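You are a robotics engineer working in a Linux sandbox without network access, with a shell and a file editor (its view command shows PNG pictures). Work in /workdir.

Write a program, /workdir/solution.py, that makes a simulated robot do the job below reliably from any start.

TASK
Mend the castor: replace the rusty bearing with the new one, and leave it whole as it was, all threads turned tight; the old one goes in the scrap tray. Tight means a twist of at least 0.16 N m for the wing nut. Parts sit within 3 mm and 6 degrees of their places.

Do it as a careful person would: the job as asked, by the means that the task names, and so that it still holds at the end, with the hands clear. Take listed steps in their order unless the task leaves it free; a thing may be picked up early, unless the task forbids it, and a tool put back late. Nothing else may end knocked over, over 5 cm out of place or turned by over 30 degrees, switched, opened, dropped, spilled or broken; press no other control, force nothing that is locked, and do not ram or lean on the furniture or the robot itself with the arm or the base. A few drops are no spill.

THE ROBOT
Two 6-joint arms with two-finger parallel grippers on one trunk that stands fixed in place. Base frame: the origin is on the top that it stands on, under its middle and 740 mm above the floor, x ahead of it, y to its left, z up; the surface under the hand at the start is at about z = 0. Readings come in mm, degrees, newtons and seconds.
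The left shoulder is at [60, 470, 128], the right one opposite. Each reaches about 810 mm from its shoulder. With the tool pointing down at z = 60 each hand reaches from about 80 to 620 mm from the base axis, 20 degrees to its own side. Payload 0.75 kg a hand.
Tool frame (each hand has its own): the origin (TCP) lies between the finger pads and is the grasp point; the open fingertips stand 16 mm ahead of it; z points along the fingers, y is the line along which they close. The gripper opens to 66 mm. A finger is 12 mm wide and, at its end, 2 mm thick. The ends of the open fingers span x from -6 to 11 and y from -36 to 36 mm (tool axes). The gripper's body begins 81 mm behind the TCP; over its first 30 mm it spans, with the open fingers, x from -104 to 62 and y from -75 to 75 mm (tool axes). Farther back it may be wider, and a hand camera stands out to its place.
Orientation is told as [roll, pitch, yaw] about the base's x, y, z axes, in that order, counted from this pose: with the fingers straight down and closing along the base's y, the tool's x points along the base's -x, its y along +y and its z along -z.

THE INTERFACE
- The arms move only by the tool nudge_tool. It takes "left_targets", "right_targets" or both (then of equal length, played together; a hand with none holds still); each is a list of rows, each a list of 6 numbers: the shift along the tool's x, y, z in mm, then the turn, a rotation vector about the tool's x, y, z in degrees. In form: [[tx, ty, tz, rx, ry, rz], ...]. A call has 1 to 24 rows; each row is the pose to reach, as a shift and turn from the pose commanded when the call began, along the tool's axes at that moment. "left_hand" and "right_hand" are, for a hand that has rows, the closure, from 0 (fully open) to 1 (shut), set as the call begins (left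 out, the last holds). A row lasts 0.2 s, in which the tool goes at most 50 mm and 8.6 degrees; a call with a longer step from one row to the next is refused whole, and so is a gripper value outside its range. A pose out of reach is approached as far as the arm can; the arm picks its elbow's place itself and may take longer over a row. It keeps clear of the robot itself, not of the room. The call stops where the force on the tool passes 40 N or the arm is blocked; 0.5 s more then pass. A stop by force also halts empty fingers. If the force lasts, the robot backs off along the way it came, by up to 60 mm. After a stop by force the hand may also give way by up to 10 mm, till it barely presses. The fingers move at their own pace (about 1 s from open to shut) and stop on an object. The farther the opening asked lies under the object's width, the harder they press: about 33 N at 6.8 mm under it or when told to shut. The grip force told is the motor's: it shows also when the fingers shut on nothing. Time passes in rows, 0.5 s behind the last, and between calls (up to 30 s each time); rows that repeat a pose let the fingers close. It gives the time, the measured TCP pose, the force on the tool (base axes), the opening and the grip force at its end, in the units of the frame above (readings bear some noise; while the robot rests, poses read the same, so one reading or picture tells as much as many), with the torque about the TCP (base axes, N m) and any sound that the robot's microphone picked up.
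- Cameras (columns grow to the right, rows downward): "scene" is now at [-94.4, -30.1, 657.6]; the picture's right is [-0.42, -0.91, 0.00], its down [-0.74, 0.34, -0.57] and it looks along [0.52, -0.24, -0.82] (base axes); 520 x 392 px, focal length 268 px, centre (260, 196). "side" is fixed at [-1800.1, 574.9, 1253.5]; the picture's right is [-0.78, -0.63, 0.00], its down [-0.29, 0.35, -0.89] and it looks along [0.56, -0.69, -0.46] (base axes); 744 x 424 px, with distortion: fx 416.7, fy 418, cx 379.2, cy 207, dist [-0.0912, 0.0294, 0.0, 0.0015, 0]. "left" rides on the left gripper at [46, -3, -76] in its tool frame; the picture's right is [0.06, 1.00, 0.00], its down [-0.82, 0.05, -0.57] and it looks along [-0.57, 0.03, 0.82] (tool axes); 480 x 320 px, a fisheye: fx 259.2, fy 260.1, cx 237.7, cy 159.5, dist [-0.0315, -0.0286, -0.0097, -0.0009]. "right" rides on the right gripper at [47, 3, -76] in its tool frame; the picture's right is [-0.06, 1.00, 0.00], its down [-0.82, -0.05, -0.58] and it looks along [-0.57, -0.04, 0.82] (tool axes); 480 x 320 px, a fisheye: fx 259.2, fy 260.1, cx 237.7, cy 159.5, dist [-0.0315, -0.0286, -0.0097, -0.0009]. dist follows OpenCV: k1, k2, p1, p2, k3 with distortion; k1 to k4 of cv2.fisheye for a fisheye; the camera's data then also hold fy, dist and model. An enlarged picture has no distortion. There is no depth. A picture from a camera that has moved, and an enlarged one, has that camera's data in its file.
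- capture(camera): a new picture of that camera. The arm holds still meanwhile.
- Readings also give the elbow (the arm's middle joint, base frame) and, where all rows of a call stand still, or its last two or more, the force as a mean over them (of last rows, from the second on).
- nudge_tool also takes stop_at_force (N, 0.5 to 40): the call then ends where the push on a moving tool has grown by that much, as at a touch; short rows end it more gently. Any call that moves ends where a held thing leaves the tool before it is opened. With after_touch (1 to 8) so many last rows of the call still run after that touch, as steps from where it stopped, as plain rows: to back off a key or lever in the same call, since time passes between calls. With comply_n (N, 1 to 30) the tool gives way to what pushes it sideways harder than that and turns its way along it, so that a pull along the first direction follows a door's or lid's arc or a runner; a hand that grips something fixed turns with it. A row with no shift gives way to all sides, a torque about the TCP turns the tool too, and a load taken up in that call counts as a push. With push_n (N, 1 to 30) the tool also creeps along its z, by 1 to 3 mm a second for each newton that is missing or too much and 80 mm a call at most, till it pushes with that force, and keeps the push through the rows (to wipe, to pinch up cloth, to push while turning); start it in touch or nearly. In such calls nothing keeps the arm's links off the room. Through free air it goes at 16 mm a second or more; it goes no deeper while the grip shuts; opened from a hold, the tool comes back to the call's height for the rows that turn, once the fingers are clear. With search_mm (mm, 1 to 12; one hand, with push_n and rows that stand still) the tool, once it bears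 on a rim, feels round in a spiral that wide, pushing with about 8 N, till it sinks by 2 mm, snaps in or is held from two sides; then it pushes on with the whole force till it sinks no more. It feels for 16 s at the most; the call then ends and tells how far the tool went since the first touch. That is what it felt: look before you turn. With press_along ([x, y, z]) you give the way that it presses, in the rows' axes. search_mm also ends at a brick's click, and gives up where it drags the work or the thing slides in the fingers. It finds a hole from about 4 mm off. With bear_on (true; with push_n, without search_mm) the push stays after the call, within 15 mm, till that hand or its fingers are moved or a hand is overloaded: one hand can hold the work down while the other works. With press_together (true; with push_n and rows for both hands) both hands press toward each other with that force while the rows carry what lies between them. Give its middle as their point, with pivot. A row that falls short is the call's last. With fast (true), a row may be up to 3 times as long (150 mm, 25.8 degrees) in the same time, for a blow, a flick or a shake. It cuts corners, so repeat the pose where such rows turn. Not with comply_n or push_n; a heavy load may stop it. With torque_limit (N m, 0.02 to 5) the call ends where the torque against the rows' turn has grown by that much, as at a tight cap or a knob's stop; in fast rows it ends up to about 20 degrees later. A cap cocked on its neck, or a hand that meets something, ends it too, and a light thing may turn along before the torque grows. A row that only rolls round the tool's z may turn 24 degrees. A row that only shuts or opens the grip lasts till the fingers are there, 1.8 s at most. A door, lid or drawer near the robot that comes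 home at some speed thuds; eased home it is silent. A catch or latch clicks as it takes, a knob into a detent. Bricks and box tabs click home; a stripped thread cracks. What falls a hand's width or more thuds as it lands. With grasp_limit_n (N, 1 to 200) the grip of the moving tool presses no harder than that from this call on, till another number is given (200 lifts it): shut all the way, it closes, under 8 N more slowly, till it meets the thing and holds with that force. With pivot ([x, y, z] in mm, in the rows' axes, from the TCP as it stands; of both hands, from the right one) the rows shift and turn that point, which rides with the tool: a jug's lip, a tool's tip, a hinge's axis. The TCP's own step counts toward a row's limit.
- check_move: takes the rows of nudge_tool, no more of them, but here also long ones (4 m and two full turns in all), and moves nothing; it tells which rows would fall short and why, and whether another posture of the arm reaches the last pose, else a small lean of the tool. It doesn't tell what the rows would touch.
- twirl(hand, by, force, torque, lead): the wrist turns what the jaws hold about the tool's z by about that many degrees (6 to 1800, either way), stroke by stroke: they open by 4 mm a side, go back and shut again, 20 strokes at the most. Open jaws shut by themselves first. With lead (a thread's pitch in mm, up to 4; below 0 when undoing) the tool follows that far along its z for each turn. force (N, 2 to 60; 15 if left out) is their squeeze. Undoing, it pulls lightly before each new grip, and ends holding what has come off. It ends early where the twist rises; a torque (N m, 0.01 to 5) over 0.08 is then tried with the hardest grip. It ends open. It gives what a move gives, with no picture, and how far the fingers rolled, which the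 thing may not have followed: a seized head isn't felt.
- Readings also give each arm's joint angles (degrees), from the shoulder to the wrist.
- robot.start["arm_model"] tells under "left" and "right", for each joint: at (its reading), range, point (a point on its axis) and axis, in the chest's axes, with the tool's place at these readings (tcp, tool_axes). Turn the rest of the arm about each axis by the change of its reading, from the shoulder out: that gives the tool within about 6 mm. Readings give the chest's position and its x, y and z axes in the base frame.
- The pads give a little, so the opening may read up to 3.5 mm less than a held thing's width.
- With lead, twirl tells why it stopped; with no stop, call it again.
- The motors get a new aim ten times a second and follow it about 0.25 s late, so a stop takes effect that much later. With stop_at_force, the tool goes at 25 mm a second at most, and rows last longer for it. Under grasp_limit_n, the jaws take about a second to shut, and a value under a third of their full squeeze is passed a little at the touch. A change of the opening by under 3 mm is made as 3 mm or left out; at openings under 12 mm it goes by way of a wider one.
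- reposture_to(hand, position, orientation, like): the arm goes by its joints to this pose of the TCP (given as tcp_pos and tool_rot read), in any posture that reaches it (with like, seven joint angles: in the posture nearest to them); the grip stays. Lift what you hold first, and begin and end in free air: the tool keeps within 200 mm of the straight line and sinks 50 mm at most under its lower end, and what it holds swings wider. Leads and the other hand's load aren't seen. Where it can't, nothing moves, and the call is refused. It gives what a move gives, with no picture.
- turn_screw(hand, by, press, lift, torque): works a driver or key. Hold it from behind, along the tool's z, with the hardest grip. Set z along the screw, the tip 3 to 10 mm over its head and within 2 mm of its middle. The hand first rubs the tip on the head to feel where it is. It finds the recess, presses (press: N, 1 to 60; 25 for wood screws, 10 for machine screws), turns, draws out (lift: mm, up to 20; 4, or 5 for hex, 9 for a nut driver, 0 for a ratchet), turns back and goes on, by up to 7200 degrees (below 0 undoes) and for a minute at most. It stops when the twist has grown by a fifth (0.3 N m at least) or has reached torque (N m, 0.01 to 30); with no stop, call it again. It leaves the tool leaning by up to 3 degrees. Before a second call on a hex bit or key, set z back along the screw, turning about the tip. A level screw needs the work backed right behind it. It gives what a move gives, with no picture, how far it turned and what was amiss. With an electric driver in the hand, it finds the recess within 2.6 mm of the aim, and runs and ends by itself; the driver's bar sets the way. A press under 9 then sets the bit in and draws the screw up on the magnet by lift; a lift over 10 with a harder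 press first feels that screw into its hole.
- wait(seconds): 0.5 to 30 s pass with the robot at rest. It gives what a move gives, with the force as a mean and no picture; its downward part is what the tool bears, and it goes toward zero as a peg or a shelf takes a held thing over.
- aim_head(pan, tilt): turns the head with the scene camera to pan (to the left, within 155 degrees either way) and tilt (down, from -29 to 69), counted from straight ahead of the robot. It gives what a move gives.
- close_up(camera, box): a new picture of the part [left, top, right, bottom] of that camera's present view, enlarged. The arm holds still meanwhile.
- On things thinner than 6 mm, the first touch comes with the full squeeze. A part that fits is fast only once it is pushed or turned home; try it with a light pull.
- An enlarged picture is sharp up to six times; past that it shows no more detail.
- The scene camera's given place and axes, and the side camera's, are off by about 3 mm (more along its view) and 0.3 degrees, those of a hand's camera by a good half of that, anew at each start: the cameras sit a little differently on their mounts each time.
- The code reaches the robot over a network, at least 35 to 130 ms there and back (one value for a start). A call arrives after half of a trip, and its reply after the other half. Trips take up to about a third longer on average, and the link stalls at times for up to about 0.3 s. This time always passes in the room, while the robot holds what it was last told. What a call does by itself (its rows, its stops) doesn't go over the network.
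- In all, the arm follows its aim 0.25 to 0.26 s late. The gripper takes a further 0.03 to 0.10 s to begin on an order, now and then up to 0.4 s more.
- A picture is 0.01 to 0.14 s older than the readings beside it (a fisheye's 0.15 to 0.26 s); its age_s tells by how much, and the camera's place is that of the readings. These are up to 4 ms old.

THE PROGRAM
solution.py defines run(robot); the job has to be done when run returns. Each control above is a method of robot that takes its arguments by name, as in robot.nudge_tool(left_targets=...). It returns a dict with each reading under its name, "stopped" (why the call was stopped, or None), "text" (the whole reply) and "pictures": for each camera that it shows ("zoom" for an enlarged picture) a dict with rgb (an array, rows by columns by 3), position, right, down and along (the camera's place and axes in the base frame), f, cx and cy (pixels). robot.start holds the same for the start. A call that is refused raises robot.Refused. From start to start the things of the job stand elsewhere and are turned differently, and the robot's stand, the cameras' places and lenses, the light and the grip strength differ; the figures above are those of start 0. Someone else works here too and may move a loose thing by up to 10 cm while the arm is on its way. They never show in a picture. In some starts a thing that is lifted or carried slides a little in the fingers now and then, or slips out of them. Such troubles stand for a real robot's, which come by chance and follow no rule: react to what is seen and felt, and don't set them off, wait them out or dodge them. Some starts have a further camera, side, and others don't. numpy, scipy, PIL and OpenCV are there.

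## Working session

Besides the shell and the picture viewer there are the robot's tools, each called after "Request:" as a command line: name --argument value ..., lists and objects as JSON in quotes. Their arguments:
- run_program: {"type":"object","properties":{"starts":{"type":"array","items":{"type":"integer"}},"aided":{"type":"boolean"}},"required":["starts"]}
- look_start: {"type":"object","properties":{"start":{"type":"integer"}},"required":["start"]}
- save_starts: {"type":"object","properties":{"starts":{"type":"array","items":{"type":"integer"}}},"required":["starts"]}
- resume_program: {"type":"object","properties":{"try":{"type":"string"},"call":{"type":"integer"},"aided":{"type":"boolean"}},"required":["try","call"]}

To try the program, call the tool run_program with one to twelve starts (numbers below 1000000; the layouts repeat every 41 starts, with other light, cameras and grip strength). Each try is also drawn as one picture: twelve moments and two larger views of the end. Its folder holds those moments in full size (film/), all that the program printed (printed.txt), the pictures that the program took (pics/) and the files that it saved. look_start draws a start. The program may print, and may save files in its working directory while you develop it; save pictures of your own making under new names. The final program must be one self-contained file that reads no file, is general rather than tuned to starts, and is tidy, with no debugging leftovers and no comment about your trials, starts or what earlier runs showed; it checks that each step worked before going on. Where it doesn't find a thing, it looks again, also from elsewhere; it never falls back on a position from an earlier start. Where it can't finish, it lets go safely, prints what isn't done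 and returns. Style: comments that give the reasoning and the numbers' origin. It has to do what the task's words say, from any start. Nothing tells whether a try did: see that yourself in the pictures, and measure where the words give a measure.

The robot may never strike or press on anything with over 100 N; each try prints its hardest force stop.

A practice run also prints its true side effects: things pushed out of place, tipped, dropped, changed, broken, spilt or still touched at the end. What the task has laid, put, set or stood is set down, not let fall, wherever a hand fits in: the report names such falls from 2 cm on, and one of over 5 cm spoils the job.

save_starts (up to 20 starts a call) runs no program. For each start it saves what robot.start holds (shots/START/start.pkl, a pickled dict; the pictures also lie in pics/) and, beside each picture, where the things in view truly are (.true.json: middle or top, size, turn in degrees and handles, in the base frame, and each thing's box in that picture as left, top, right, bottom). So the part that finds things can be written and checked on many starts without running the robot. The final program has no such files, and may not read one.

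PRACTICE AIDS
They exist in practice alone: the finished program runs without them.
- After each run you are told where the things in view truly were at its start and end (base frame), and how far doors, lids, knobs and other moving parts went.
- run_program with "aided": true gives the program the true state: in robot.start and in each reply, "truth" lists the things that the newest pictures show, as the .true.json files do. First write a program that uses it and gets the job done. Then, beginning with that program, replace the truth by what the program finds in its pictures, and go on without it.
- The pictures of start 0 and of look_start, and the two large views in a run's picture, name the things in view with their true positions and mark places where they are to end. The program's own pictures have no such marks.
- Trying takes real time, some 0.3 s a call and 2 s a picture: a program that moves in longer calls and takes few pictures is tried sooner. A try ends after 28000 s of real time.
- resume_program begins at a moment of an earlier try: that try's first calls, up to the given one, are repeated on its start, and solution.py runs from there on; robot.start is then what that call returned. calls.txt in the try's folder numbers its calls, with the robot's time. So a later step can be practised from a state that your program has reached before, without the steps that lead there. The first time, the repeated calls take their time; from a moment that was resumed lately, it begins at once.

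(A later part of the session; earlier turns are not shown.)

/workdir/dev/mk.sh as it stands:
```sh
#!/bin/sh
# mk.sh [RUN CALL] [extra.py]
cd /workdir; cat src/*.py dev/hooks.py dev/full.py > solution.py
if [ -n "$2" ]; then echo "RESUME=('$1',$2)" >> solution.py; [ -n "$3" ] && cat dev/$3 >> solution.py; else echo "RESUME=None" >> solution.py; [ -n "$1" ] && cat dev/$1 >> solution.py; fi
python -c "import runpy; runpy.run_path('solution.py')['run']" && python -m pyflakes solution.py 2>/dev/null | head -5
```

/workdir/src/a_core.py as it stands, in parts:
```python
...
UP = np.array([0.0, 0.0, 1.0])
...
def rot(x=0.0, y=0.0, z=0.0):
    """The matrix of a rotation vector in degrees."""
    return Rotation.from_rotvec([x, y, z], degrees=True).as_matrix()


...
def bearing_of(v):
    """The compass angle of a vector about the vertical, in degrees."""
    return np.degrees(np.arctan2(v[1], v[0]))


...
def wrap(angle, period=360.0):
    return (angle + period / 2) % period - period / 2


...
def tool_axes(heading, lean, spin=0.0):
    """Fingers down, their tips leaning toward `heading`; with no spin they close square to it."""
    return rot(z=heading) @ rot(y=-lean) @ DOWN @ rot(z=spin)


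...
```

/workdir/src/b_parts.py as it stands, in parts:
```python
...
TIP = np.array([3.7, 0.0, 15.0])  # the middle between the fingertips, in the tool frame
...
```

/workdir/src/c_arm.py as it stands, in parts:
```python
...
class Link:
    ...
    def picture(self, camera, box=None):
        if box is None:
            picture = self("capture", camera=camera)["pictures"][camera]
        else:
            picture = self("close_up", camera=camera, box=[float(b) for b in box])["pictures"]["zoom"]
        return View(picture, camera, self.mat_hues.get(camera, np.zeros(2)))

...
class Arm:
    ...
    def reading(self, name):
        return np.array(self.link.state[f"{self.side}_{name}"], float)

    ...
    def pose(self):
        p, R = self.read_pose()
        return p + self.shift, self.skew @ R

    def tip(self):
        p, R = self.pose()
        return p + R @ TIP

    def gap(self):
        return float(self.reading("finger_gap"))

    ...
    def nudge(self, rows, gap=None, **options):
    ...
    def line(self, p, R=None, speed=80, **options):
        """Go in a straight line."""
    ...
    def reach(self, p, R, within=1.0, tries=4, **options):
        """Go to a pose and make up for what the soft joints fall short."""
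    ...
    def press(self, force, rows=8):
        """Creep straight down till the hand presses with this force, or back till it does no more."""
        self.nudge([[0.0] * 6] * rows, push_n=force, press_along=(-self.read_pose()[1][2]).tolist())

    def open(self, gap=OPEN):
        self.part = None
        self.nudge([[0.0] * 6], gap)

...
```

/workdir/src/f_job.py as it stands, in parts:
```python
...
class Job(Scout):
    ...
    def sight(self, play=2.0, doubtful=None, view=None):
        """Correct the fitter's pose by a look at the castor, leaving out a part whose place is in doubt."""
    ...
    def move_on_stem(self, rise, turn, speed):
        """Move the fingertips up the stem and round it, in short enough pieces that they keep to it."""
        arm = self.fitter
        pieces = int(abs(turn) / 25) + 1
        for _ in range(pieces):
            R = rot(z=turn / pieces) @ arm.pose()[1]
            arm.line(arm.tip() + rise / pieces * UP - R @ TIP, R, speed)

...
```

```bash
cd /workdir/dev; cat > x2.py <<'E'

def tru(J):
    a=J.fitter; J.link.picture(a.side,a.NEAR); return TRUTH['rusty bearing']
def trial(J,heading,lean,depth,across):
    a=J.fitter; c=J.room.castor; t=tru(J); heading+=wrap(t['yaw'],30); z0=t['centre'][2]; R=tool_axes(heading,lean)
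    mid=c+(z0-.5)*UP; p=mid-R@(TIP+[across,0,-depth])
    J.move_on_stem(0,wrap(heading-bearing_of(-a.pose()[1][:,0])),60); a.reach(p+26*UP,R,1.5,3,rest=1)
    if z0<134: J.sight()
    a.reach(p+26*UP,R,1.2,2); a.reach(p,R,1,4)
    a.nudge([[0.0]*6],0,grasp_limit_n=200); t0=a.tip(); g=a.gap(); out=[]; rel=R.T@(mid-t0)
    for st in (14,6,4,4,4,4,4,4,4,4):
        a.line(a.pose()[0]+st*UP,speed=20); d=a.tip()-t0; out.append('%.0f:%.1f'%(a.reading('contact_force')[2],d[2]))
        if d[2]>7: break
    t=tru(J)
    print((round(heading),lean,depth,across),'rel',rel,'gap',g,a.gap(),*out,'dxy',d[:2],'ROSE',t['centre'][2]-z0,t['yaw'],t['tilt'])
    a.press(3,8)
    a.open(); a.line(a.pose()[0]+22*UP)
    if t['centre'][2]>133:
        R=tool_axes(heading,10); a.reach(c+(t['centre'][2]+14)*UP-R@TIP,R,1.5,3); a.open(30); a.press(8,8); a.press(30,10); a.press(3,8); a.line(a.pose()[0]+15*UP); a.open()
def main(J):
    a=J.fitter; a.shift=np.array([-1.2,2.8,.5]); a.skew=rot(-1.9,2.3,0)
    for v in VAR:
        try: trial(J,*v)
        except Mishap as m: print(v,m); a.open(); a.line(a.pose()[0]+15*UP)
VAR=[(0,15,11.5,2),(0,15,11.5,5),(-15,15,11.5,3),(0,35,13,0),(0,50,15,0),(-15,50,15,0),(0,60,22,0)]
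E
./mk.sh 032 273 x2.py
```

```text
(no output)
```

Request:
resume_program --try "032_start13" --call 285 --aided true

```text
start 13: the program ran to its end; ended at 602 s after 141 calls; force stops 3, the hardest at 40 N; side effects: none; picture: runs/039_start13/film.png
truly, at the start (base frame, mm): new bearing middle [116.0, 50.0, 5.0], turned 70.0 degrees; top race middle [350.0, 70.0, 141.0], turned -90.0 degrees; dust cover middle [350.0, 70.0, 151.0], turned -90.0 degrees; steel sleeve middle [350.0, 70.0, 172.0], turned -90.0 degrees; red bumper middle [350.0, 70.0, 168.0], turned -90.0 degrees; thick washer middle [350.0, 70.0, 190.0], turned -90.0 degrees; wing nut middle [350.0, 70.0, 206.0], turned -90.0 degrees; rusty bearing middle [350.0, 70.0, 133.0], turned -90.0 degrees; castor scrap top [330.0, -230.0, 4.0], turned -90.0 degrees; letter o tile middle [320.0, 515.0, 29.0], turned -90.0 degrees; rupee tile middle [235.0, 515.0, 29.0], turned -90.0 degrees; figure nine tile middle [320.0, 585.0, 29.0], turned -90.0 degrees; letter y tile middle [235.0, 585.0, 29.0], turned -90.0 degrees; figure one tile middle [405.0, 585.0, 29.0], turned -90.0 degrees; tile stand middle [320.0, 585.0, 8.0], turned -90.0 degrees; letter i tile middle [320.0, 655.0, 29.0], turned -90.0 degrees
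truly, at the end (base frame, mm): new bearing middle [116.0, 50.0, 5.0], turned 70.0 degrees; top race middle [234.0, 58.0, 4.0], turned -104.0 degrees; dust cover middle [463.0, 342.0, 6.0], turned -52.0 degrees; steel sleeve middle [368.0, 312.0, 15.0], turned -46.0 degrees; red bumper middle [444.0, 237.0, 11.0], turned -66.0 degrees; thick washer middle [235.0, 147.0, 3.0], turned -96.0 degrees; wing nut middle [351.0, 205.0, 12.0], turned -36.0 degrees; rusty bearing middle [350.0, 70.0, 141.0], turned -102.0 degrees; castor scrap top [330.0, -230.0, 4.0], turned -90.0 degrees; scrap tray middle [330.0, -230.0, 14.0], turned -90.0 degrees; leaflet middle [580.0, -242.0, 133.0], turned -90.0 degrees; green pump head middle [277.0, -660.0, 14.0], turned -90.0 degrees; valve ball middle [410.0, -650.0, 44.0], turned -90.0 degrees
(0, 15, 11.5, 2) rel [  1.8   0.3 -11.1] gap 50.8 51.0 -21:2.4 -20:5.7 -21:7.8 dxy [-3.5  1. ] ROSE 0.0 -90.0 1
(-1, 15, 11.5, 5) rel [  5.3   0.1 -11.6] gap 50.2 47.8 -20:1.9 -17:6.8 -15:12.2 dxy [ 2.8 -0.3] ROSE 0.0 -91.0 1
(-16, 15, 11.5, 3) rel [  2.7   0.2 -11.8] gap 49.4 49.4 -19:1.9 -22:4.7 -24:5.5 -25:7.7 dxy [-3.9  0.9] ROSE 2.0 -90.0 1
(0, 35, 13, 0) rel [ -2.4   0.9 -13.7] gap 49.4 49.4 -18:0.5 -22:0.6 -29:2.0 -27:6.2 -25:8.9 dxy [-1.1  1.8] ROSE 9.0 -90.0 3
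   [378] stopped: stopped in row 2 (left hand): the force on the tool passed its limit at 40 N (the readings are from after the stop); the commanded pose is n
(0, 50, 15, 0) stopped in row 2 (left hand): the force on the tool passed its limit at 40 N (the readings are from after the stop); the commanded pose is now the measured one
   [392] stopped: stopped in row 2 (left hand): the force on the tool passed its limit at 40 N (the readings are from after the stop); the commanded pose is n
(-15, 50, 15, 0) stopped in row 2 (left hand): the force on the tool passed its limit at 40 N (the readings are from after the stop); the commanded pose is now the measured one
   [412] stopped: stopped in row 2 (left hand): the force on the tool passed its limit at 40 N (the readings are from after the stop); the commanded pose is n
(0, 60, 22, 0) stopped in row 2 (left hand): the force on the tool passed its limit at 40 N (the readings are from after the stop); the commanded pose is now the measured one
left [('rusty bearing', 'in the scrap tray')] calls 414 pics 15 real 140 cpu 2
```

```bash
cd /workdir; wc -l src/*.py dev/*.py; cat src/a_core.py
```

```text
   364 src/a_core.py
   110 src/b_parts.py
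   298 src/c_arm.py
   145 src/d_room.py
   249 src/e_find.py
   538 src/f_job.py
    79 dev/arm.py
    47 dev/base.py
    22 dev/col.py
    19 dev/dv.py
    22 dev/e1.py
    16 dev/e10.py
    52 dev/e11.py
    69 dev/e12.py
    71 dev/e13.py
    96 dev/e14.py
    18 dev/e15.py
    19 dev/e2.py
    17 dev/e3.py
    13 dev/e4.py
    18 dev/e5.py
    16 dev/e6.py
    13 dev/e7.py
    27 dev/e8.py
    16 dev/e9.py
    14 dev/ed.py
    85 dev/ex.py
    41 dev/full.py
    53 dev/hooks.py
    21 dev/kin.py
    17 dev/mod.py
    69 dev/refine.py
    14 dev/show.py
    21 dev/v1.py
    20 dev/v2.py
    28 dev/v3.py
    35 dev/v4.py
    19 dev/v5.py
    14 dev/v6.py
   146 dev/vis.py
    20 dev/x1.py
    25 dev/x2.py
  2996 total
"""Mends the castor: takes it apart down to the rusty bearing, scraps that, and builds it up anew.

The head's camera tells where things lie. The arms' readings are millimetres and degrees off, so
each grip and each threading is guided by the hand's own camera: the parts' outlines are fitted
to the picture's edges, and the readings are corrected by the result. Units: mm, degrees, N.
"""
import itertools

import cv2
import numpy as np
from scipy import ndimage
from scipy.spatial.transform import Rotation

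UP = np.array([0.0, 0.0, 1.0])
FLAT = np.array([1.0, 1.0, 0.0])
LEVEL = np.eye(3)
DOWN = np.diag([-1.0, 1.0, -1.0])  # the tool's axes at roll = pitch = yaw = 0
norm = np.linalg.norm


class Mishap(Exception):
    """A step went otherwise than planned: look again, and try anew."""


class Impasse(Exception):
    """The job can't be finished."""


def unit(v):
    return np.asarray(v, float) / np.maximum(norm(v, axis=-1, keepdims=True), 1e-12)


def rot(x=0.0, y=0.0, z=0.0):
    """The matrix of a rotation vector in degrees."""
    return Rotation.from_rotvec([x, y, z], degrees=True).as_matrix()


def rotvec(R):
    return Rotation.from_matrix(R).as_rotvec(degrees=True)


def bearing_of(v):
    """The compass angle of a vector about the vertical, in degrees."""
    return np.degrees(np.arctan2(v[1], v[0]))


def toward(angle):
    return rot(z=angle)[:, 0]


def circle(radius, count=12):
    return radius * np.array([toward(360 * i / count) for i in range(count)])


def wrap(angle, period=360.0):
    return (angle + period / 2) % period - period / 2


def tilt_of(axis):
    return np.degrees(np.arccos(np.clip(axis[2], -1, 1)))


def righting(axis):
    """The shortest rotation that makes a unit vector vertical."""
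    return rot(*unit(np.cross(axis, UP)) * tilt_of(axis))


def tool_axes(heading, lean, spin=0.0):
    """Fingers down, their tips leaning toward `heading`; with no spin they close square to it."""
    return rot(z=heading) @ rot(y=-lean) @ DOWN @ rot(z=spin)


# ---------------------------------------------------------------------------------------------
# Pictures, and shapes fitted to their edges
# ---------------------------------------------------------------------------------------------

class View:
    """A picture with its camera, pinhole or fisheye."""

    def __init__(self, picture, camera, mat_hue):
        self.rgb, self.camera, self.mat_hue = np.asarray(picture["rgb"]), camera, mat_hue
        self.size = np.array(self.rgb.shape[1::-1])
        self.p = np.array(picture["position"], float)
        u, _, vt = np.linalg.svd(np.array([picture[k] for k in ("right", "down", "along")]).T)
        self.R = u @ vt
        self.f = np.array([picture["f"], picture.get("fy", picture["f"])], float)
        self.c = np.array([picture["cx"], picture["cy"]]) - 0.5  # array indices are pixel centres
        self.dist = picture["dist"] if picture.get("model") == "fisheye" else None
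        self.blockers = []  # shapes in the way, with their poses in the camera's frame
        self.gradients = {}

    def stretch(self, angle):
        return 1 + sum(k * angle ** (2 * i + 2) for i, k in enumerate(self.dist))

    def project(self, points):
        q = (np.asarray(points, float) - self.p) @ self.R
        if self.dist is None:
            return q[..., :2] / np.maximum(q[..., 2:], 1e-3) * self.f + self.c
        # The fisheye's polynomial holds to 1.2 rad, which lies beyond the picture's corners.
        angle = np.minimum(np.arctan2(norm(q[..., :2], axis=-1, keepdims=True), q[..., 2:]), 1.2)
        return unit(q[..., :2]) * angle * self.stretch(angle) * self.f + self.c

    def ray(self, pixels):
        m = (np.asarray(pixels, float) - self.c) / self.f
        radius = norm(m, axis=-1, keepdims=True)
        angle = np.arctan(radius)
        if self.dist is not None:
            for _ in range(12):
                angle = np.minimum(radius / self.stretch(angle), 1.2)
        return np.concatenate([unit(m) * np.sin(angle), np.cos(angle)], -1) @ self.R.T

    def on_plane(self, pixels, z):
        ray = self.ray(pixels)
        return self.p + ray * (z - self.p[2]) / np.minimum(ray[..., 2:], -1e-3)

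    def block(self, shape, p, R):
        self.blockers.append((shape, self.R.T @ (p - self.p), self.R.T @ R))

    def shows(self, points):
        pixels, sight = self.project(points), (points - self.p) @ self.R
        seen = ((pixels > 3) & (pixels < self.size - 4)).all(-1)
        for shape, p, R in self.blockers:
            # Only the stretch of each line of sight that passes the shape needs to be followed.
            near = unit(sight[seen]) * np.minimum(norm(sight[seen], axis=1, keepdims=True), norm(p) + 35)
            seen[seen] = ~shape.hides((near - p) @ R, -R.T @ p)
        return seen

    def colour(self, points):
        """Red and blue against green, in logarithms and counted from the mat's, and log brightness.

        The first two are a hue that stays the same in shadow and under any colour cast.
        """
        image = np.log(cv2.GaussianBlur(self.rgb.astype(np.float32), (0, 0), 1.0) + 6)
        red, green, blue = np.moveaxis(sample(image, np.atleast_3d(self.project(points).T).T), -1, 0)
        colour = np.stack([red - green, blue - green, (red + green + blue) / 3], -1)
        return colour.reshape(np.shape(points)) - [*self.mat_hue, 0]

    def edge_strength(self, pixels, normals, offsets, blur):
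        """For each edge point, how much of an edge along it there is at each offset across it."""
        if blur not in self.gradients:
            # The root evens out the contrast between dark and bright parts.
            image = np.sqrt(self.rgb.astype(np.float32) / 255 + 0.02)
            image = cv2.GaussianBlur(image, (0, 0), blur)
            self.gradients[blur] = [cv2.Sobel(image, -1, dx, 1 - dx, ksize=1) * blur / 2
                                    for dx in (1, 0)]
        nx, ny = normals[:, None, :1], normals[:, None, 1:]
        across = pixels[:, None] + normals[:, None] * np.asarray(offsets)[:, None]
        along = np.concatenate([ny, -nx], -1) * 1.5 * blur
        gx, gy = (sum(sample(g, across + k * along) for k in (-1, 0, 1)) / 3
                  for g in self.gradients[blur])
        return np.maximum(norm(gx * nx + gy * ny, axis=2) - 1.5 * norm(gx * ny - gy * nx, axis=2), 0)


def sample(image, pixels):
    pixels = np.asarray(pixels, np.float32)
    return cv2.remap(image, pixels[..., 0], pixels[..., 1], cv2.INTER_LINEAR)


class Turned:
    """A solid of revolution about z; its outline runs anticlockwise in (radius, height)."""
    CELL = 0.2  # mm, of the raster that tells inside from outside
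    STEP = 1.6  # mm between edge points

    def __init__(self, outline):
        self.outline = np.array(outline, float)
        self.floor = self.outline[:, 1].min() - 1
        corners = (self.outline - [0, self.floor]) / self.CELL
        corners[corners[:, 0] == 0, 0] = -10
        raster = np.zeros(corners.max(0)[::-1].astype(int) + 5, np.uint8)
        cv2.fillPoly(raster, [np.round(corners * 16).astype(np.int32)], 1, shift=4)
        # Shrunk by a cell, so that a solid doesn't hide its own visible edges.
        self.raster = cv2.erode(raster, np.ones((3, 3), np.uint8)).astype(bool)

    def section(self, radius, height):
        rows, columns = self.raster.shape
        return self.raster[np.clip(np.round((height - self.floor) / self.CELL), 0, rows - 1).astype(int),
                           np.minimum(np.round(radius / self.CELL), columns - 1).astype(int)]

    def holds(self, points):
        return self.section(np.hypot(points[..., 0], points[..., 1]), points[..., 2])

    def edges(self, eye):
        """Points, tangents and weights of the contours and sharp rims that face the eye."""
        sides = np.roll(self.outline, -1, 0) - self.outline
        normals = unit(sides[:, ::-1] * [1, -1])
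        eye_radius, eye_angle = max(np.hypot(*eye[:2]), 1e-6), np.arctan2(eye[1], eye[0])
        for i, (r, z) in enumerate(self.outline):
            if r > 0:
                t = np.linspace(0, 2 * np.pi, int(2 * np.pi * r / self.STEP), endpoint=False)
                before, after = (n[0] * (eye_radius * np.cos(t) - r) + n[1] * (eye[2] - z) > 0
                                 for n in (normals[i - 1], normals[i]))
                contour = (before != after) & (sides[i - 1] @ normals[i] > 0)
                keep = contour | (before & after & (normals[i - 1] @ normals[i] < 0.8))
                t = t[keep] + eye_angle
                # A rim between two visible faces is fainter and less sure than a contour.
                yield (np.c_[r * np.cos(t), r * np.sin(t), np.full(len(t), z)],
                       np.c_[-np.sin(t), np.cos(t), 0 * t], np.where(contour[keep], 1, 0.5))
            count = int(norm(sides[i]) / self.STEP + 0.5)
            if normals[i, 0] > 1e-3 and count:
                cosine = (r - normals[i, 1] * (eye[2] - z) / normals[i, 0]) / eye_radius
                line = self.outline[i] + np.outer((np.arange(count) + 0.5) / count, sides[i])
                for sign in (1, -1) if abs(cosine) < 1 else ():
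                    plane = np.array([toward(np.degrees(eye_angle + sign * np.arccos(cosine))), UP])
                    yield line @ plane, np.tile(unit(sides[i]) @ plane, (count, 1)), np.ones(count)


class Wings(Turned):
    """Two flat wings along x with that outline and thickness."""

    def __init__(self, outline, thickness):
        super().__init__(outline)
        self.half = thickness / 2

    def holds(self, points):
        return self.section(abs(points[..., 0]), points[..., 2]) & (abs(points[..., 1]) < self.half - 0.2)

    def edges(self, eye):
        for start, side in zip(self.outline, np.diff(self.outline, axis=0)):
            count = int(norm(side) / self.STEP + 1)
            line = start + np.outer((np.arange(count) + 0.5) / count, side)
            for plane in (np.array([[1.0, 0, 0], UP]), np.array([[-1.0, 0, 0], UP])):
                for y in (-self.half, self.half):
                    yield (line @ plane + [0, y, 0], np.tile(unit(side) @ plane, (count, 1)),
                           np.full(count, 0.7))


class Box:
    """A block between two corners, perhaps with another one as a hollow in it."""

    def __init__(self, low, high, hollow=None):
        self.low, self.high, self.hollow = np.array(low, float), np.array(high, float), hollow

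    def holds(self, points, skin=0.3):
        inside = ((points > self.low + skin) & (points < self.high - skin)).all(-1)
        return inside & ~self.hollow.holds(points, -skin) if self.hollow else inside

    def edges(self, eye):
        """The level edges, short of the corners, which may be rounded."""
        for axis, across in ((0, 1), (1, 0)):
            along = np.arange(self.low[axis] + 7, self.high[axis] - 7, 4.0)
            for side, level in itertools.product((self.low, self.high), repeat=2):
                points = np.outer(along, LEVEL[axis]) + side[across] * LEVEL[across] + level[2] * UP
                yield points, np.tile(LEVEL[axis], (len(along), 1)), np.ones(len(along))
        if self.hollow:
            yield from self.hollow.edges(eye)


class Shape:
    """Solids, each with its offset from the shape's origin."""
    STRIDES = np.r_[np.arange(0.5, 10, 0.5), np.arange(10, 120, 1.2)]  # mm along a line of sight

    def __init__(self, solids=(), placed=()):
        self.solids = [(solid, np.zeros(3)) for solid in solids] + list(placed)

    def hides(self, points, eye):
        sight = points[:, None] + unit(eye - points)[:, None] * self.STRIDES[:, None]
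        return np.any([solid.holds(sight - at).any(1) for solid, at in self.solids], 0)

    def edges(self, eye):
        pieces = [(points + at, tangents, weights) for solid, at in self.solids
                  for points, tangents, weights in solid.edges(eye - at)]
        points, tangents, weights = map(np.concatenate, zip(*pieces))
        seen = ~self.hides(points, eye)
        return points[seen], tangents[seen], weights[seen]


class Fit:
    """The pose (p, R) at which a shape's edges lie best on a picture's, near a first guess.

    `play` (mm) and `turn` (degrees, about `pivot`) tell how unsure that guess is along the
    base's axes. `quality` is the share of the visible edges that the picture bears out.
    """
    # A shape in its true pose has some 0.7 to 0.9, since steel mirrors the mat and so loses
    # edges; chance gives up to about 0.45.
    GOOD, FAIR = 0.65, 0.52

    def __init__(self, view, shape, p, R, play, turn, pivot=(0, 0, 0)):
        self.view, self.shape, self.pivot = view, shape, np.array(pivot, float)
        self.p, self.R, self.moved, self.quality = np.array(p, float), R, np.zeros(6), 0.0
        self.prior = np.r_[np.broadcast_to(play, 3), np.broadcast_to(turn, 3)] + 1e-4
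        spread, random = np.diag(self.prior), np.random.default_rng(0)
        for blur in (2.0, 1.4):
            if not self.linearise():
                return
            self.search(spread, blur, random)
            # What is left to find afterwards: half the first guess's spread, or some 3 pixels.
            known = np.diag(4 / self.prior ** 2) + self.J.T @ self.J / len(self.J) / 9
            spread = np.linalg.cholesky(np.linalg.inv(known))
        for reach in (4.0, 3.0, 2.5, 2.5):
            if not self.linearise():
                return
            self.refine(reach)

    def linearise(self):
        """Project the edges; J tells how far each moves across itself per mm and degree."""
        view = self.view
        points, tangents, weights = self.shape.edges(self.R.T @ (view.p - self.p))
        points, tangents = points @ self.R.T + self.p, tangents @ self.R.T
        seen = view.shows(points)
        points, tangents, self.weights = points[seen], tangents[seen], weights[seen]
        self.pixels = view.project(points)
        self.normals = unit(view.project(points + 0.05 * tangents) - self.pixels)[:, ::-1] * [-1, 1]
        shift = np.stack([((view.project(points + 0.05 * axis) - self.pixels) * self.normals).sum(1)
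                          for axis in np.eye(3)], 1) / 0.05
        self.J = np.c_[shift, np.radians(np.cross(points - self.p - self.R @ self.pivot, shift))]
        return len(points) >= 20

    def step(self, change):
        pivot = self.p + self.R @ self.pivot
        self.R = rot(*change[3:]) @ self.R
        self.p = pivot + change[:3] - self.R @ self.pivot
        self.moved += change

    def search(self, spread, blur, random):
        """Try random poses in ever smaller clouds round the best ones."""
        reach = int(np.clip(3 * norm(self.J @ spread, axis=1).max() + 4, 6, 90))
        strength = self.view.edge_strength(self.pixels, self.normals,
                                           np.arange(-reach, reach + 0.1, 0.5), blur)
        strength /= strength + 0.015  # about the picture's grain: any clear edge counts alike
        strength -= 0.7 * ndimage.uniform_filter1d(strength, 41, axis=1, mode="nearest")  # clutter
        strength *= self.weights[:, None] / self.weights.sum()
        best = np.zeros((1, 6))
        for scale, count in ((1, 5000), (0.4, 2500), (0.2, 1500), (0.08, 1000)):
            cloud = random.normal(size=(count, 6)) @ spread.T * scale
            tried = np.vstack([best, best[random.integers(len(best), size=count)] + cloud])
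            cells = np.clip(np.round((tried @ self.J.T + reach) * 2), 0, 4 * reach).astype(int)
            score = strength[np.arange(len(strength)), cells].sum(1)
            score -= 0.004 * (((self.moved + tried) / self.prior) ** 2).sum(1)
            best = tried[np.argsort(-score)[:max(3, int(60 * scale))]]
        self.step(best[0])

    def refine(self, reach):
        """Pull each point to the nearest clear edge within `reach` pixels, by robust least squares."""
        offsets = np.arange(-reach - 0.5, reach + 0.6, 0.5)
        strength = self.view.edge_strength(self.pixels, self.normals, offsets, 1.0)
        middle = strength[:, 1:-1]
        appeal = middle / (middle + 0.02) * np.exp(-0.85 * (offsets[1:-1] / reach) ** 2)
        appeal *= (middle >= strength[:, :-2]) & (middle > strength[:, 2:])
        peak = appeal.argmax(1) + 1
        a, b, c = (strength[np.arange(len(peak)), peak + k] for k in (-1, 0, 1))
        clear = np.clip(b / 0.012 - 0.25, 0, 1) * (appeal.max(1) > 0)
        miss = np.where(clear > 0, offsets[peak] + 0.25 * (a - c) / np.minimum(a - 2 * b + c, -1e-9), 0)
        change = np.zeros(6)
        for _ in range(5):
            # Neighbouring points err alike, so all together count as 60 at most.
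            w = self.weights * clear * min(1, 60 / len(miss)) / (1 + ((miss - self.J @ change) / 0.9) ** 2) ** 2
            change = np.linalg.solve(self.J.T @ (self.J * w[:, None]) + np.diag(self.prior ** -2),
                                     self.J.T @ (w * miss) - self.moved / self.prior ** 2)
        self.step(change)
        self.borne_out = (clear > 0.3) & (abs(miss - self.J @ change) < 1.5)
        self.quality = self.weights @ self.borne_out / self.weights.sum()


def find_pose(view, shape, p, R, play, turn, pivot=(0, 0, 0)):
    """A Fit; where the first guess proves too far off, one that is begun from a wider search."""
    best = Fit(view, shape, p, R, play, turn, pivot)
    for wider in (2, 4):
        if best.quality < Fit.GOOD:
            rough = Fit(view, shape, p, R, np.multiply(play, wider), np.multiply(turn, wider ** 0.7), pivot)
            fine = Fit(view, shape, rough.p, rough.R, play, turn, pivot)
            best = fine if fine.quality > best.quality + 0.05 else best
    return best
```

```bash
cd /workdir; cat src/b_parts.py src/c_arm.py
```

```text
# ---------------------------------------------------------------------------------------------
# The hand, the castor and its parts. Sizes are the gripper's data, or read off the pictures.
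# ---------------------------------------------------------------------------------------------

TIP = np.array([3.7, 0.0, 15.0])  # the middle between the fingertips, in the tool frame
OPEN = 66.0


class Fingers:
    """The two V-shaped fingers at some opening, in the tool frame."""

    def __init__(self, gap):
        self.half = gap / 2

    @staticmethod
    def section(back):
        """So far behind the tips: half the width, and the inner and outer face beyond the gap."""
        return 5.5 + 0.38 * back, 0.1 * back - 0.7, 2 + 0.42 * back

    def holds(self, points):
        back, out = TIP[2] + 0.5 - points[..., 2], abs(points[..., 1]) - self.half
        width, inner, outer = self.section(back)
        return (back > 0) & (back < 70) & (abs(points[..., 0] - TIP[0]) < width) & (out > inner) & (out < outer)

    def edges(self, _eye):
        """The three edges of each tip that the hand's camera sees against the background."""
        lines = ((-1.2, -0.2, [9.9, 0, 0]), (-1.2, -0.2, [-11.3, 3.1, -30]), (8.7, 1.3, [3.4, 8.5, -18]))
        points, tangents = zip(*((([x, self.half + y, TIP[2]] + np.multiply(way, t)) * side, unit(way) * side)
                                 for x, y, way in lines for t in np.linspace(0.08, 0.92, 12)
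                                 for side in ([1, 1, 1], [1, -1, 1])))
        return np.array(points), np.array(tangents), np.ones(len(points))

    def hull(self):
        return np.array([[TIP[0] + x * width, side * (self.half + y), TIP[2] - back, 0]
                         for back in (0, 4, 9, 16, 25, 36, 50, 65, 80)
                         for width, *faces in [self.section(back)]
                         for x, y, side in itertools.product((-1, 0, 1), faces, (-1, 1))])


# Balls (x, y, z, radius) that outline the gripper: its rail, the bracket, the camera, the motor.
BODY = np.array([*itertools.product((-30, 0, 30), np.linspace(-75, 75, 9), (-81, -111), [0]),
                 *itertools.product((-104, -80, -55), (-25, 0, 25), (-100, -145), [0]),
                 (50, 0, -80, 18), (50, 0, -110, 18), (0, 0, -150, 40), (0, 0, -200, 40)])

# Hues as View.colour gives them. Dark plastic has the hue of steel, at a third of its brightness.
HUES = {"mat": (0, 0), "blue": (0, 0.45), "orange": (0.85, -0.55), "red": (1.3, 0), "gold": (0.42, -0.6),
        "rust": (0.72, -0.12), "grey": (0.2, 0.12)}


def hue_is(colour, name):
    """Whether that is the nearest of the known hues."""
    nearest = norm(colour[..., None, :2] - np.array(list(HUES.values())), axis=-1).argmin(-1)
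    return nearest == list(HUES).index(name)


def ring(outer, height, bore=7.1, mouth=7.5):
    return Turned([(bore, 0), (outer, 0), (outer, height), (mouth, height)])


class Part:
    """A loose part; heights count from its foot.

    seat: the foot's height on the castor; width: between the fingers; hold: the height of the
    fingertips on it, above any wider part below; squeeze: the grip, gentle on rubber and plastic.
    """

    def __init__(self, name, solids, hue, seat, width, hold, squeeze=200):
        self.name, self.solids, self.shape, self.hue = name, solids, Shape(solids), hue
        self.seat, self.width, self.hold, self.squeeze = seat, width, hold, squeeze
        self.radius, self.height = np.vstack([solid.outline for solid in solids]).max(0)
        self.middle = UP * self.height / 2
        # The nut's hub is gripped on the tool's axis, so that the wrist can roll about it.
        self.winged = len(solids) > 1
        self.pinch = TIP * [not self.winged, 1, 1]

    def turn(self, tilt, spin):
        """How unsure its attitude is; a ring looks the same however it is spun."""
        return [tilt, tilt, spin * self.winged]

    def hull(self):
        rim = np.vstack([circle(self.radius), [0, 0, 0]])
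        return np.vstack([rim, rim + self.height * UP])


OLD = Part("rusty bearing", [ring(26, 9)], "rust", seat=128, width=52, hold=2.5)
NEW = Part("new bearing", [ring(26, 9)], "gold", seat=128, width=52, hold=2.5)
RACE = Part("top race", [ring(28, 7.8)], "grey", seat=137, width=56, hold=1.5)
COVER = Part("dust cover", [Turned([(7, 0), (29, 0), (29, 6.9), (27.5, 8), (14, 12), (7.5, 11.8)])],
             "grey", seat=145, width=58, hold=2.0, squeeze=25)
SLEEVE = Part("steel sleeve", [ring(11, 30)], "grey", seat=157, width=22, hold=14.0)
BUMPER = Part("red bumper", [Turned([(12.5, 0), (25.5, 0), (27.3, 0.5), (28.5, 1.8), (29, 3.5), (29, 18.5),
                                     (28.5, 20.2), (27.3, 21.5), (25.5, 22), (16, 22), (12.2, 19.8)])],
              "red", seat=157, width=58, hold=8.0, squeeze=15)
WASHER = Part("thick washer", [ring(18, 6, mouth=7.1)], "grey", seat=187, width=35, hold=0.0)
NUT = Part("wing nut", [Turned([(6.5, 0), (11.7, 0), (10, 14.5), (6.5, 14.5)]),
                        Wings([(11, 3), (20.5, 7.3), (22, 9), (25.3, 21.3), (23.3, 24), (17, 24), (10, 14.5)], 4.6)],
           "grey", seat=193.3, width=22, hold=4.0, squeeze=20)
KEPT = [RACE, COVER, SLEEVE, BUMPER, WASHER, NUT]  # in the order of the leaflet, from the bearing up

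STEM_TOP = 212.3
THREAD_END = 204.2  # the nut's foot, where it leaves the thread
PITCH = 1.75  # M12
STEM = Turned([(0, 120), (24.5, 120), (24.3, 128), (5.95, 128), (5.95, 209.6), (4.9, STEM_TOP), (0, STEM_TOP)])
# The castor's frame has its origin on the table under the stem, and its x toward the wheel.
PLATE = Box((-54, -53, 0), (114, 53, 9))
FRAME = [Box((0, -34, 0), (68, 34, 35)), Box((-16, -17, 0), (84, 17, 110)),  # chocks, wheel
         Box((-26, -26, 0), (26, 26, 121)), Box((20, -31, 0), (52, 31, 100))]  # the fork's head, its legs
TRAY = Box((-55, -65, 0), (55, 65, 28), Box((-52, -62, 4), (52, 62, 28)))


# ---------------------------------------------------------------------------------------------
# The arms
# ---------------------------------------------------------------------------------------------

class Link:
    """Calls the robot and remembers the newest value of every reading."""

    def __init__(self, robot):
        self.robot, self.state, self.mat_hues = robot, dict(robot.start), {}

    def __call__(self, control, **arguments):
        try:
            reply = getattr(self.robot, control)(**arguments)
        except self.robot.Refused as refusal:
            raise Mishap(f"{control} was refused: {refusal}") from None
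        self.state.update(reply)
        return reply

    def picture(self, camera, box=None):
        if box is None:
            picture = self("capture", camera=camera)["pictures"][camera]
        else:
            picture = self("close_up", camera=camera, box=[float(b) for b in box])["pictures"]["zoom"]
        return View(picture, camera, self.mat_hues.get(camera, np.zeros(2)))

    def learn_hue(self, view, points):
        """Most of these points are on the mat: that gives its hue as this camera sees it."""
        view.mat_hue = view.mat_hue + np.median(view.colour(points[view.shows(points)]), 0)[:2]
        self.mat_hues[view.camera] = view.mat_hue


class Chain:
    """An arm's kinematics, from the model that the robot gives of itself."""
    JOINTS = [0, 1, 3, 4, 5, 6]  # the third of the seven readings belongs to no joint

    def __init__(self, model, chest, chest_axes):
        frame = np.array(chest_axes, float).T
        self.rest = np.array(model["at"], float)[self.JOINTS]
        self.range = np.array(model["range"], float)[self.JOINTS]
        self.points = np.array(model["point"], float)[self.JOINTS] @ frame.T + chest
        self.axes = unit(np.array(model["axis"], float)[self.JOINTS] @ frame.T)
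        self.p = frame @ model["tcp"] + chest
        u, _, vt = np.linalg.svd(frame @ np.array(model["tool_axes"]).T)
        self.R = u @ vt
        self.shoulder, elbow, wrist = self.points[[1, 2, 4]]
        self.length, self.hand = norm(elbow - self.shoulder) + norm(wrist - elbow), norm(self.p - wrist)

    def links(self, q):
        """The TCP's place and axes, and a point on each joint with its axis."""
        R, t, points, axes = LEVEL, np.zeros(3), [], []
        turns = Rotation.from_rotvec(self.axes * (q - self.rest)[:, None], degrees=True).as_matrix()
        for turn, point, axis in zip(turns, self.points, self.axes):
            points.append(R @ point + t)
            axes.append(R @ axis)
            R, t = R @ turn, t + R @ (point - turn @ point)
        return R @ self.p + t, R @ self.R, np.array(points), np.array(axes)

    def forward(self, q):
        """The TCP's place and axes, and their change per degree of each joint."""
        p, R, points, axes = self.links(q)
        return p, R, np.vstack([np.radians(np.cross(axes, p - points)).T, axes.T])

    def inverse(self, p, R, q=None):
        if q is None:
            q = self.rest.copy()
            q[0] += self.axes[0, 2] * wrap(bearing_of(p - self.hand * R[:, 2] - self.shoulder))
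            q[5] += rotvec(R @ self.forward(q)[1].T) @ self.forward(q)[2][3:, 5]
        for _ in range(30):
            at, axes, J = self.forward(q)
            step = np.linalg.solve(J.T @ J + 1e-4 * np.eye(6), J.T @ np.r_[p - at, rotvec(R @ axes.T)])
            q = q + step * min(1, 15 / max(abs(step).max(), 1e-9))
            if abs(step).max() < 0.01:
                break
        return q

    def slack(self, p, R):
        """How much farther the wrist could be from the shoulder, in mm."""
        return self.length - norm(p - self.hand * R[:, 2] - self.shoulder)


class Arm:
    """Moves one arm. Its poses are true ones: the readings, corrected by what its camera saw."""
    PLAY = np.array([0.25, 0.58, 0.30, 0.2, 0.08, 0.2])  # degrees that friction keeps each joint behind
    NEAR = (115, 0, 365, 250)  # the part of the hand's picture that holds the fingertips and the work

    def __init__(self, link, side):
        self.link, self.side, state = link, side, link.state
        self.chain = Chain(state["arm_model"][side], np.array(state["chest position"]), state["chest axes"])
        self.lag = np.zeros(6)
        self.shift, self.skew = np.zeros(3), LEVEL  # from the pose as read to the true one
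        self.errors = []  # poses, each with the shift and skew that were seen there
        self.mount = None  # from the camera's given place to its true one, in the tool frame
        self.part, self.grasp = None, None  # what is held, and its pose in the tool frame

    def reading(self, name):
        return np.array(self.link.state[f"{self.side}_{name}"], float)

    def read_pose(self):
        turn = Rotation.from_euler("xyz", self.reading("tool_rot"), degrees=True)
        return self.reading("tcp_pos"), turn.as_matrix() @ DOWN

    def pose(self):
        p, R = self.read_pose()
        return p + self.shift, self.skew @ R

    def tip(self):
        p, R = self.pose()
        return p + R @ TIP

    def gap(self):
        return float(self.reading("finger_gap"))

    def load(self):
        """The pose of the part that is held."""
        p, R = self.pose()
        return p + R @ self.grasp[0], R @ self.grasp[1]

    def set_load(self, place, axes):
        p, R = self.pose()
        self.grasp = R.T @ (place - p), R.T @ axes

    def pose_for_load(self, place, heading):
        """The tool's pose that has the held part upright with its foot at this place."""
        R = tool_axes(heading, 0)
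        R = righting(R @ self.grasp[1][:, 2]) @ R
        return place - R @ self.grasp[0], R

    def joints(self):
        """The joint angles, which are read to 0.1 degree, refined by the finer reading of the pose."""
        q = self.reading("joint angles")[Chain.JOINTS]
        (p, R), (at, axes, J) = self.read_pose(), self.chain.forward(q)
        sure = 1 / np.repeat([0.15, 0.06], 3)
        A, miss = J * sure[:, None], sure * np.r_[p - at, rotvec(R @ axes.T)]
        return q + np.clip(np.linalg.solve(A.T @ A + np.eye(6) / 0.04 ** 2, A.T @ miss), -0.1, 0.1)

    def slack(self, p, R):
        return self.chain.slack(p - self.shift, self.skew.T @ R)

    def joints_for(self, p, R, slack=10):
        """The joint angles for a pose, or None if it isn't within easy reach."""
        if self.slack(p, R) < slack:
            return None
        q = self.chain.inverse(p - self.shift, self.skew.T @ R)
        within = ((q > self.chain.range[:, 0] + 3) & (q < self.chain.range[:, 1] - 3)).all()
        # Rolled farther than this, the gripper's bracket would come against the forearm.
        return q if within and abs(q[5]) < 112 and norm(self.chain.forward(q)[0] + self.shift - p) < 1 else None

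    def heading(self, p):
        """The way that the arm points when it reaches for p."""
        return bearing_of(p - self.chain.shoulder)

    def nudge(self, rows, gap=None, **options):
        if gap is not None:
            options[f"{self.side}_hand"] = float(np.clip(1 - gap / OPEN, 0, 1))
        stopped = self.link("nudge_tool", **{f"{self.side}_targets": rows}, **options)["stopped"]
        if self.part and (self.gap() < self.part.width - 9 or "left the tool" in (stopped or "")):
            name, self.part, self.lag = self.part.name, None, np.zeros(6)
            raise Mishap(f"the {name} has left the fingers")
        if stopped:
            self.lag = np.zeros(6)
            if "torque_limit" not in options:
                raise Mishap(stopped)
        return stopped

    def drive(self, path, rest=0, **options):
        """Play a list of joint angles, one a row, each led by the play of its joints."""
        path, rows = [self.joints()] + list(path), []
        p0, R0, _ = self.chain.forward(path[0] + self.lag)
        for i in range(1, len(path)):
            trend = path[min(i + 2, len(path) - 1)] - path[max(min(i - 1, len(path) - 4), 0)]
            self.lag += (np.sign(trend) * self.PLAY - self.lag) * np.clip((abs(trend) - 0.03) / 0.05, 0, 1)
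            p, R, _ = self.chain.forward(path[i] + self.lag)
            rows.append(np.r_[R0.T @ (p - p0), rotvec(R0.T @ R)].tolist())
        self.nudge(rows + rows[-1:] * rest, **options)
        self.lag = np.clip(path[-1] + self.lag - self.joints(), -self.PLAY, self.PLAY)

    @staticmethod
    def easing(distance, angle, speed):
        """Row by row, the share of a move that starts and ends softly (250 mm/s^2, 30 degrees/s)."""
        seconds = max(1.5 * distance / speed, 1.5 * angle / 30, np.sqrt(6 * distance / 250))
        count = max(int(np.ceil(seconds / 0.2)), 1)
        t = np.arange(1, count + 1) / count
        return t * t * (3 - 2 * t)

    def play(self, path, rest=0, **options):
        """Like drive, in as many calls as it takes."""
        for start in range(0, len(path), 22):
            self.drive(path[start:start + 22], rest * (start + 22 >= len(path)), **options)

    def swing(self, goal, **options):
        """Go to these joint angles, each joint at a steady share of its way."""
        q = self.joints()
        poses = [self.chain.forward(q + (goal - q) * t) for t in np.linspace(0, 1, 7)]
        distance = 6 * max(norm(a[0] - b[0]) for a, b in zip(poses, poses[1:]))
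        angle = 6 * max(norm(rotvec(a[1].T @ b[1])) for a, b in zip(poses, poses[1:]))
        self.play([q + (goal - q) * t for t in self.easing(distance, angle, 190)], **options)

    def line(self, p, R=None, speed=80, **options):
        """Go in a straight line."""
        (p0, R0), path = self.pose(), [self.joints()]
        at, axes, _ = self.chain.forward(path[0])
        turn = rotvec((R0 if R is None else R) @ R0.T)
        for t in self.easing(norm(p - p0), norm(turn), speed):
            step = at + (p - p0) * t, rot(*turn * t) @ axes
            if self.chain.slack(*step) < min(1, self.chain.slack(at, axes)):
                raise Mishap("a straight move would lead out of reach")
            path.append(self.chain.inverse(*step, path[-1]))
        self.play(path[1:], **options)

    def trim(self, p, R, **options):
        """Make up a small miss, if possible without the shoulder's joints, which move in jerks."""
        q, (p0, R0) = self.joints(), self.pose()
        J, miss = self.chain.forward(q)[2], np.r_[p - p0, rotvec(R @ R0.T)]
        sure = 1 / np.array([0.3, 0.3, 0.5, 0.8, 0.8, 0.8])  # mm and degrees that matter alike
        choices = []
        for free, price in (([2, 3, 4, 5], 0), ([0, 2, 3, 4, 5], 1), ([1, 2, 3, 4, 5], 5), (range(6), 6)):
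            A, step = J[:, free] * sure[:, None], np.zeros(6)
            step[list(free)] = np.linalg.solve(A.T @ A + np.eye(len(free)), A.T @ (sure * miss))
            choices.append((norm(sure * (J @ step - miss)) ** 2 + price, step))
        step = min(choices, key=lambda choice: choice[0])[1]
        self.drive([q + step * t for t in (0.3, 0.7, 1)], **options)

    def reach(self, p, R, within=1.0, tries=4, **options):
        """Go to a pose and make up for what the soft joints fall short."""
        for _ in range(tries):
            p0, R0 = self.pose()
            angle = norm(rotvec(R @ R0.T))
            if norm(p - p0) < within and angle < 2:
                break
            (self.trim if norm(p - p0) < 10 and angle < 3 else self.line)(p, R, **options)

    def roll(self, angle, rise=0.0, pace=22.5, **options):
        """Turn about the tool's z, clockwise from above, by `pace` degrees a row."""
        count = max(int(np.ceil(abs(angle) / pace)), 1)
        return self.nudge([[0, 0, -rise * i / count, 0, 0, angle * i / count] for i in range(1, count + 1)],
                          **options)

    def press(self, force, rows=8):
        """Creep straight down till the hand presses with this force, or back till it does no more."""
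        self.nudge([[0.0] * 6] * rows, push_n=force, press_along=(-self.read_pose()[1][2]).tolist())

    def open(self, gap=OPEN):
        self.part = None
        self.nudge([[0.0] * 6], gap)

    def take(self, part, place, axes):
        """Shut the fingers on a part in that pose; their gap tells whether they have got it."""
        self.nudge([[0.0] * 6], 0, grasp_limit_n=part.squeeze)
        # The pads give by up to 3.5 mm, and rubber a little more.
        if not -4.5 < self.gap() - part.width < 2.5:
            raise Mishap(f"the fingers are {self.gap():.0f} mm apart on the {part.name}")
        self.part = part
        self.set_load(place, axes)

    def look(self, box=NEAR):
        """A picture from the hand, with the camera's true place and the fingers marked as in the way."""
        view = self.link.picture(self.side, box)
        p, R = self.read_pose()
        view.p = p + self.shift + self.skew @ (view.p - p + R @ self.mount)
        view.R = self.skew @ view.R
        view.block(Shape([Fingers(self.gap())]), *self.pose())
        if self.part:
            self.check_load(view)
        return view

    def check_load(self, view):
        """See how the held part really sits, since it may slide and tip in the fingers."""
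        part = self.part
        fit = find_pose(view, part.shape, *self.load(), 2, part.turn(3, 3), (part.hold + 3) * UP)
        if fit.quality > Fit.FAIR:
            self.set_load(fit.p, fit.R)
        view.load_seen = fit.quality > Fit.FAIR
        view.block(part.shape, *self.load())

    def calibrate(self):
        """Find how the camera really sits on the hand, from where it sees the fingertips."""
        view, (p, R) = self.link.picture(self.side, self.NEAR), self.read_pose()
        fit = Fit(view, Fingers(self.gap()), p, R, 2.5, 0)
        if fit.quality > 0.8:
            self.mount = R.T @ (p - fit.p)
            # The upper third of the picture lies between the fingertips and the foot of the arm.
            pixels = np.array(list(itertools.product(*np.linspace((9, 9), view.size * [0.98, 0.35], 30).T)))
            self.link.learn_hue(view, view.p + 300 * view.ray(pixels))

    def correct(self, view, fit, place):
        """What was fitted is known to stand upright at `place`: blame the difference on the readings."""
        (p, R), back = self.pose(), righting(fit.R[:, 2])
        self.shift, self.skew = self.shift + place + back @ (p - fit.p) - p, back @ self.skew
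        view.p, view.R = place + back @ (view.p - fit.p), back @ view.R
        self.errors = [error for error in self.errors if norm(error[0] - p) > 25] + [(p, R, self.shift, self.skew)]

    def recall(self, p, R):
        """Expect the readings to err at this pose as they did at the most similar one."""
        if self.errors:
            self.shift, self.skew = min(self.errors, key=lambda error: norm(error[0] - p)
                                        + norm(rotvec(error[1].T @ R)))[2:]
```

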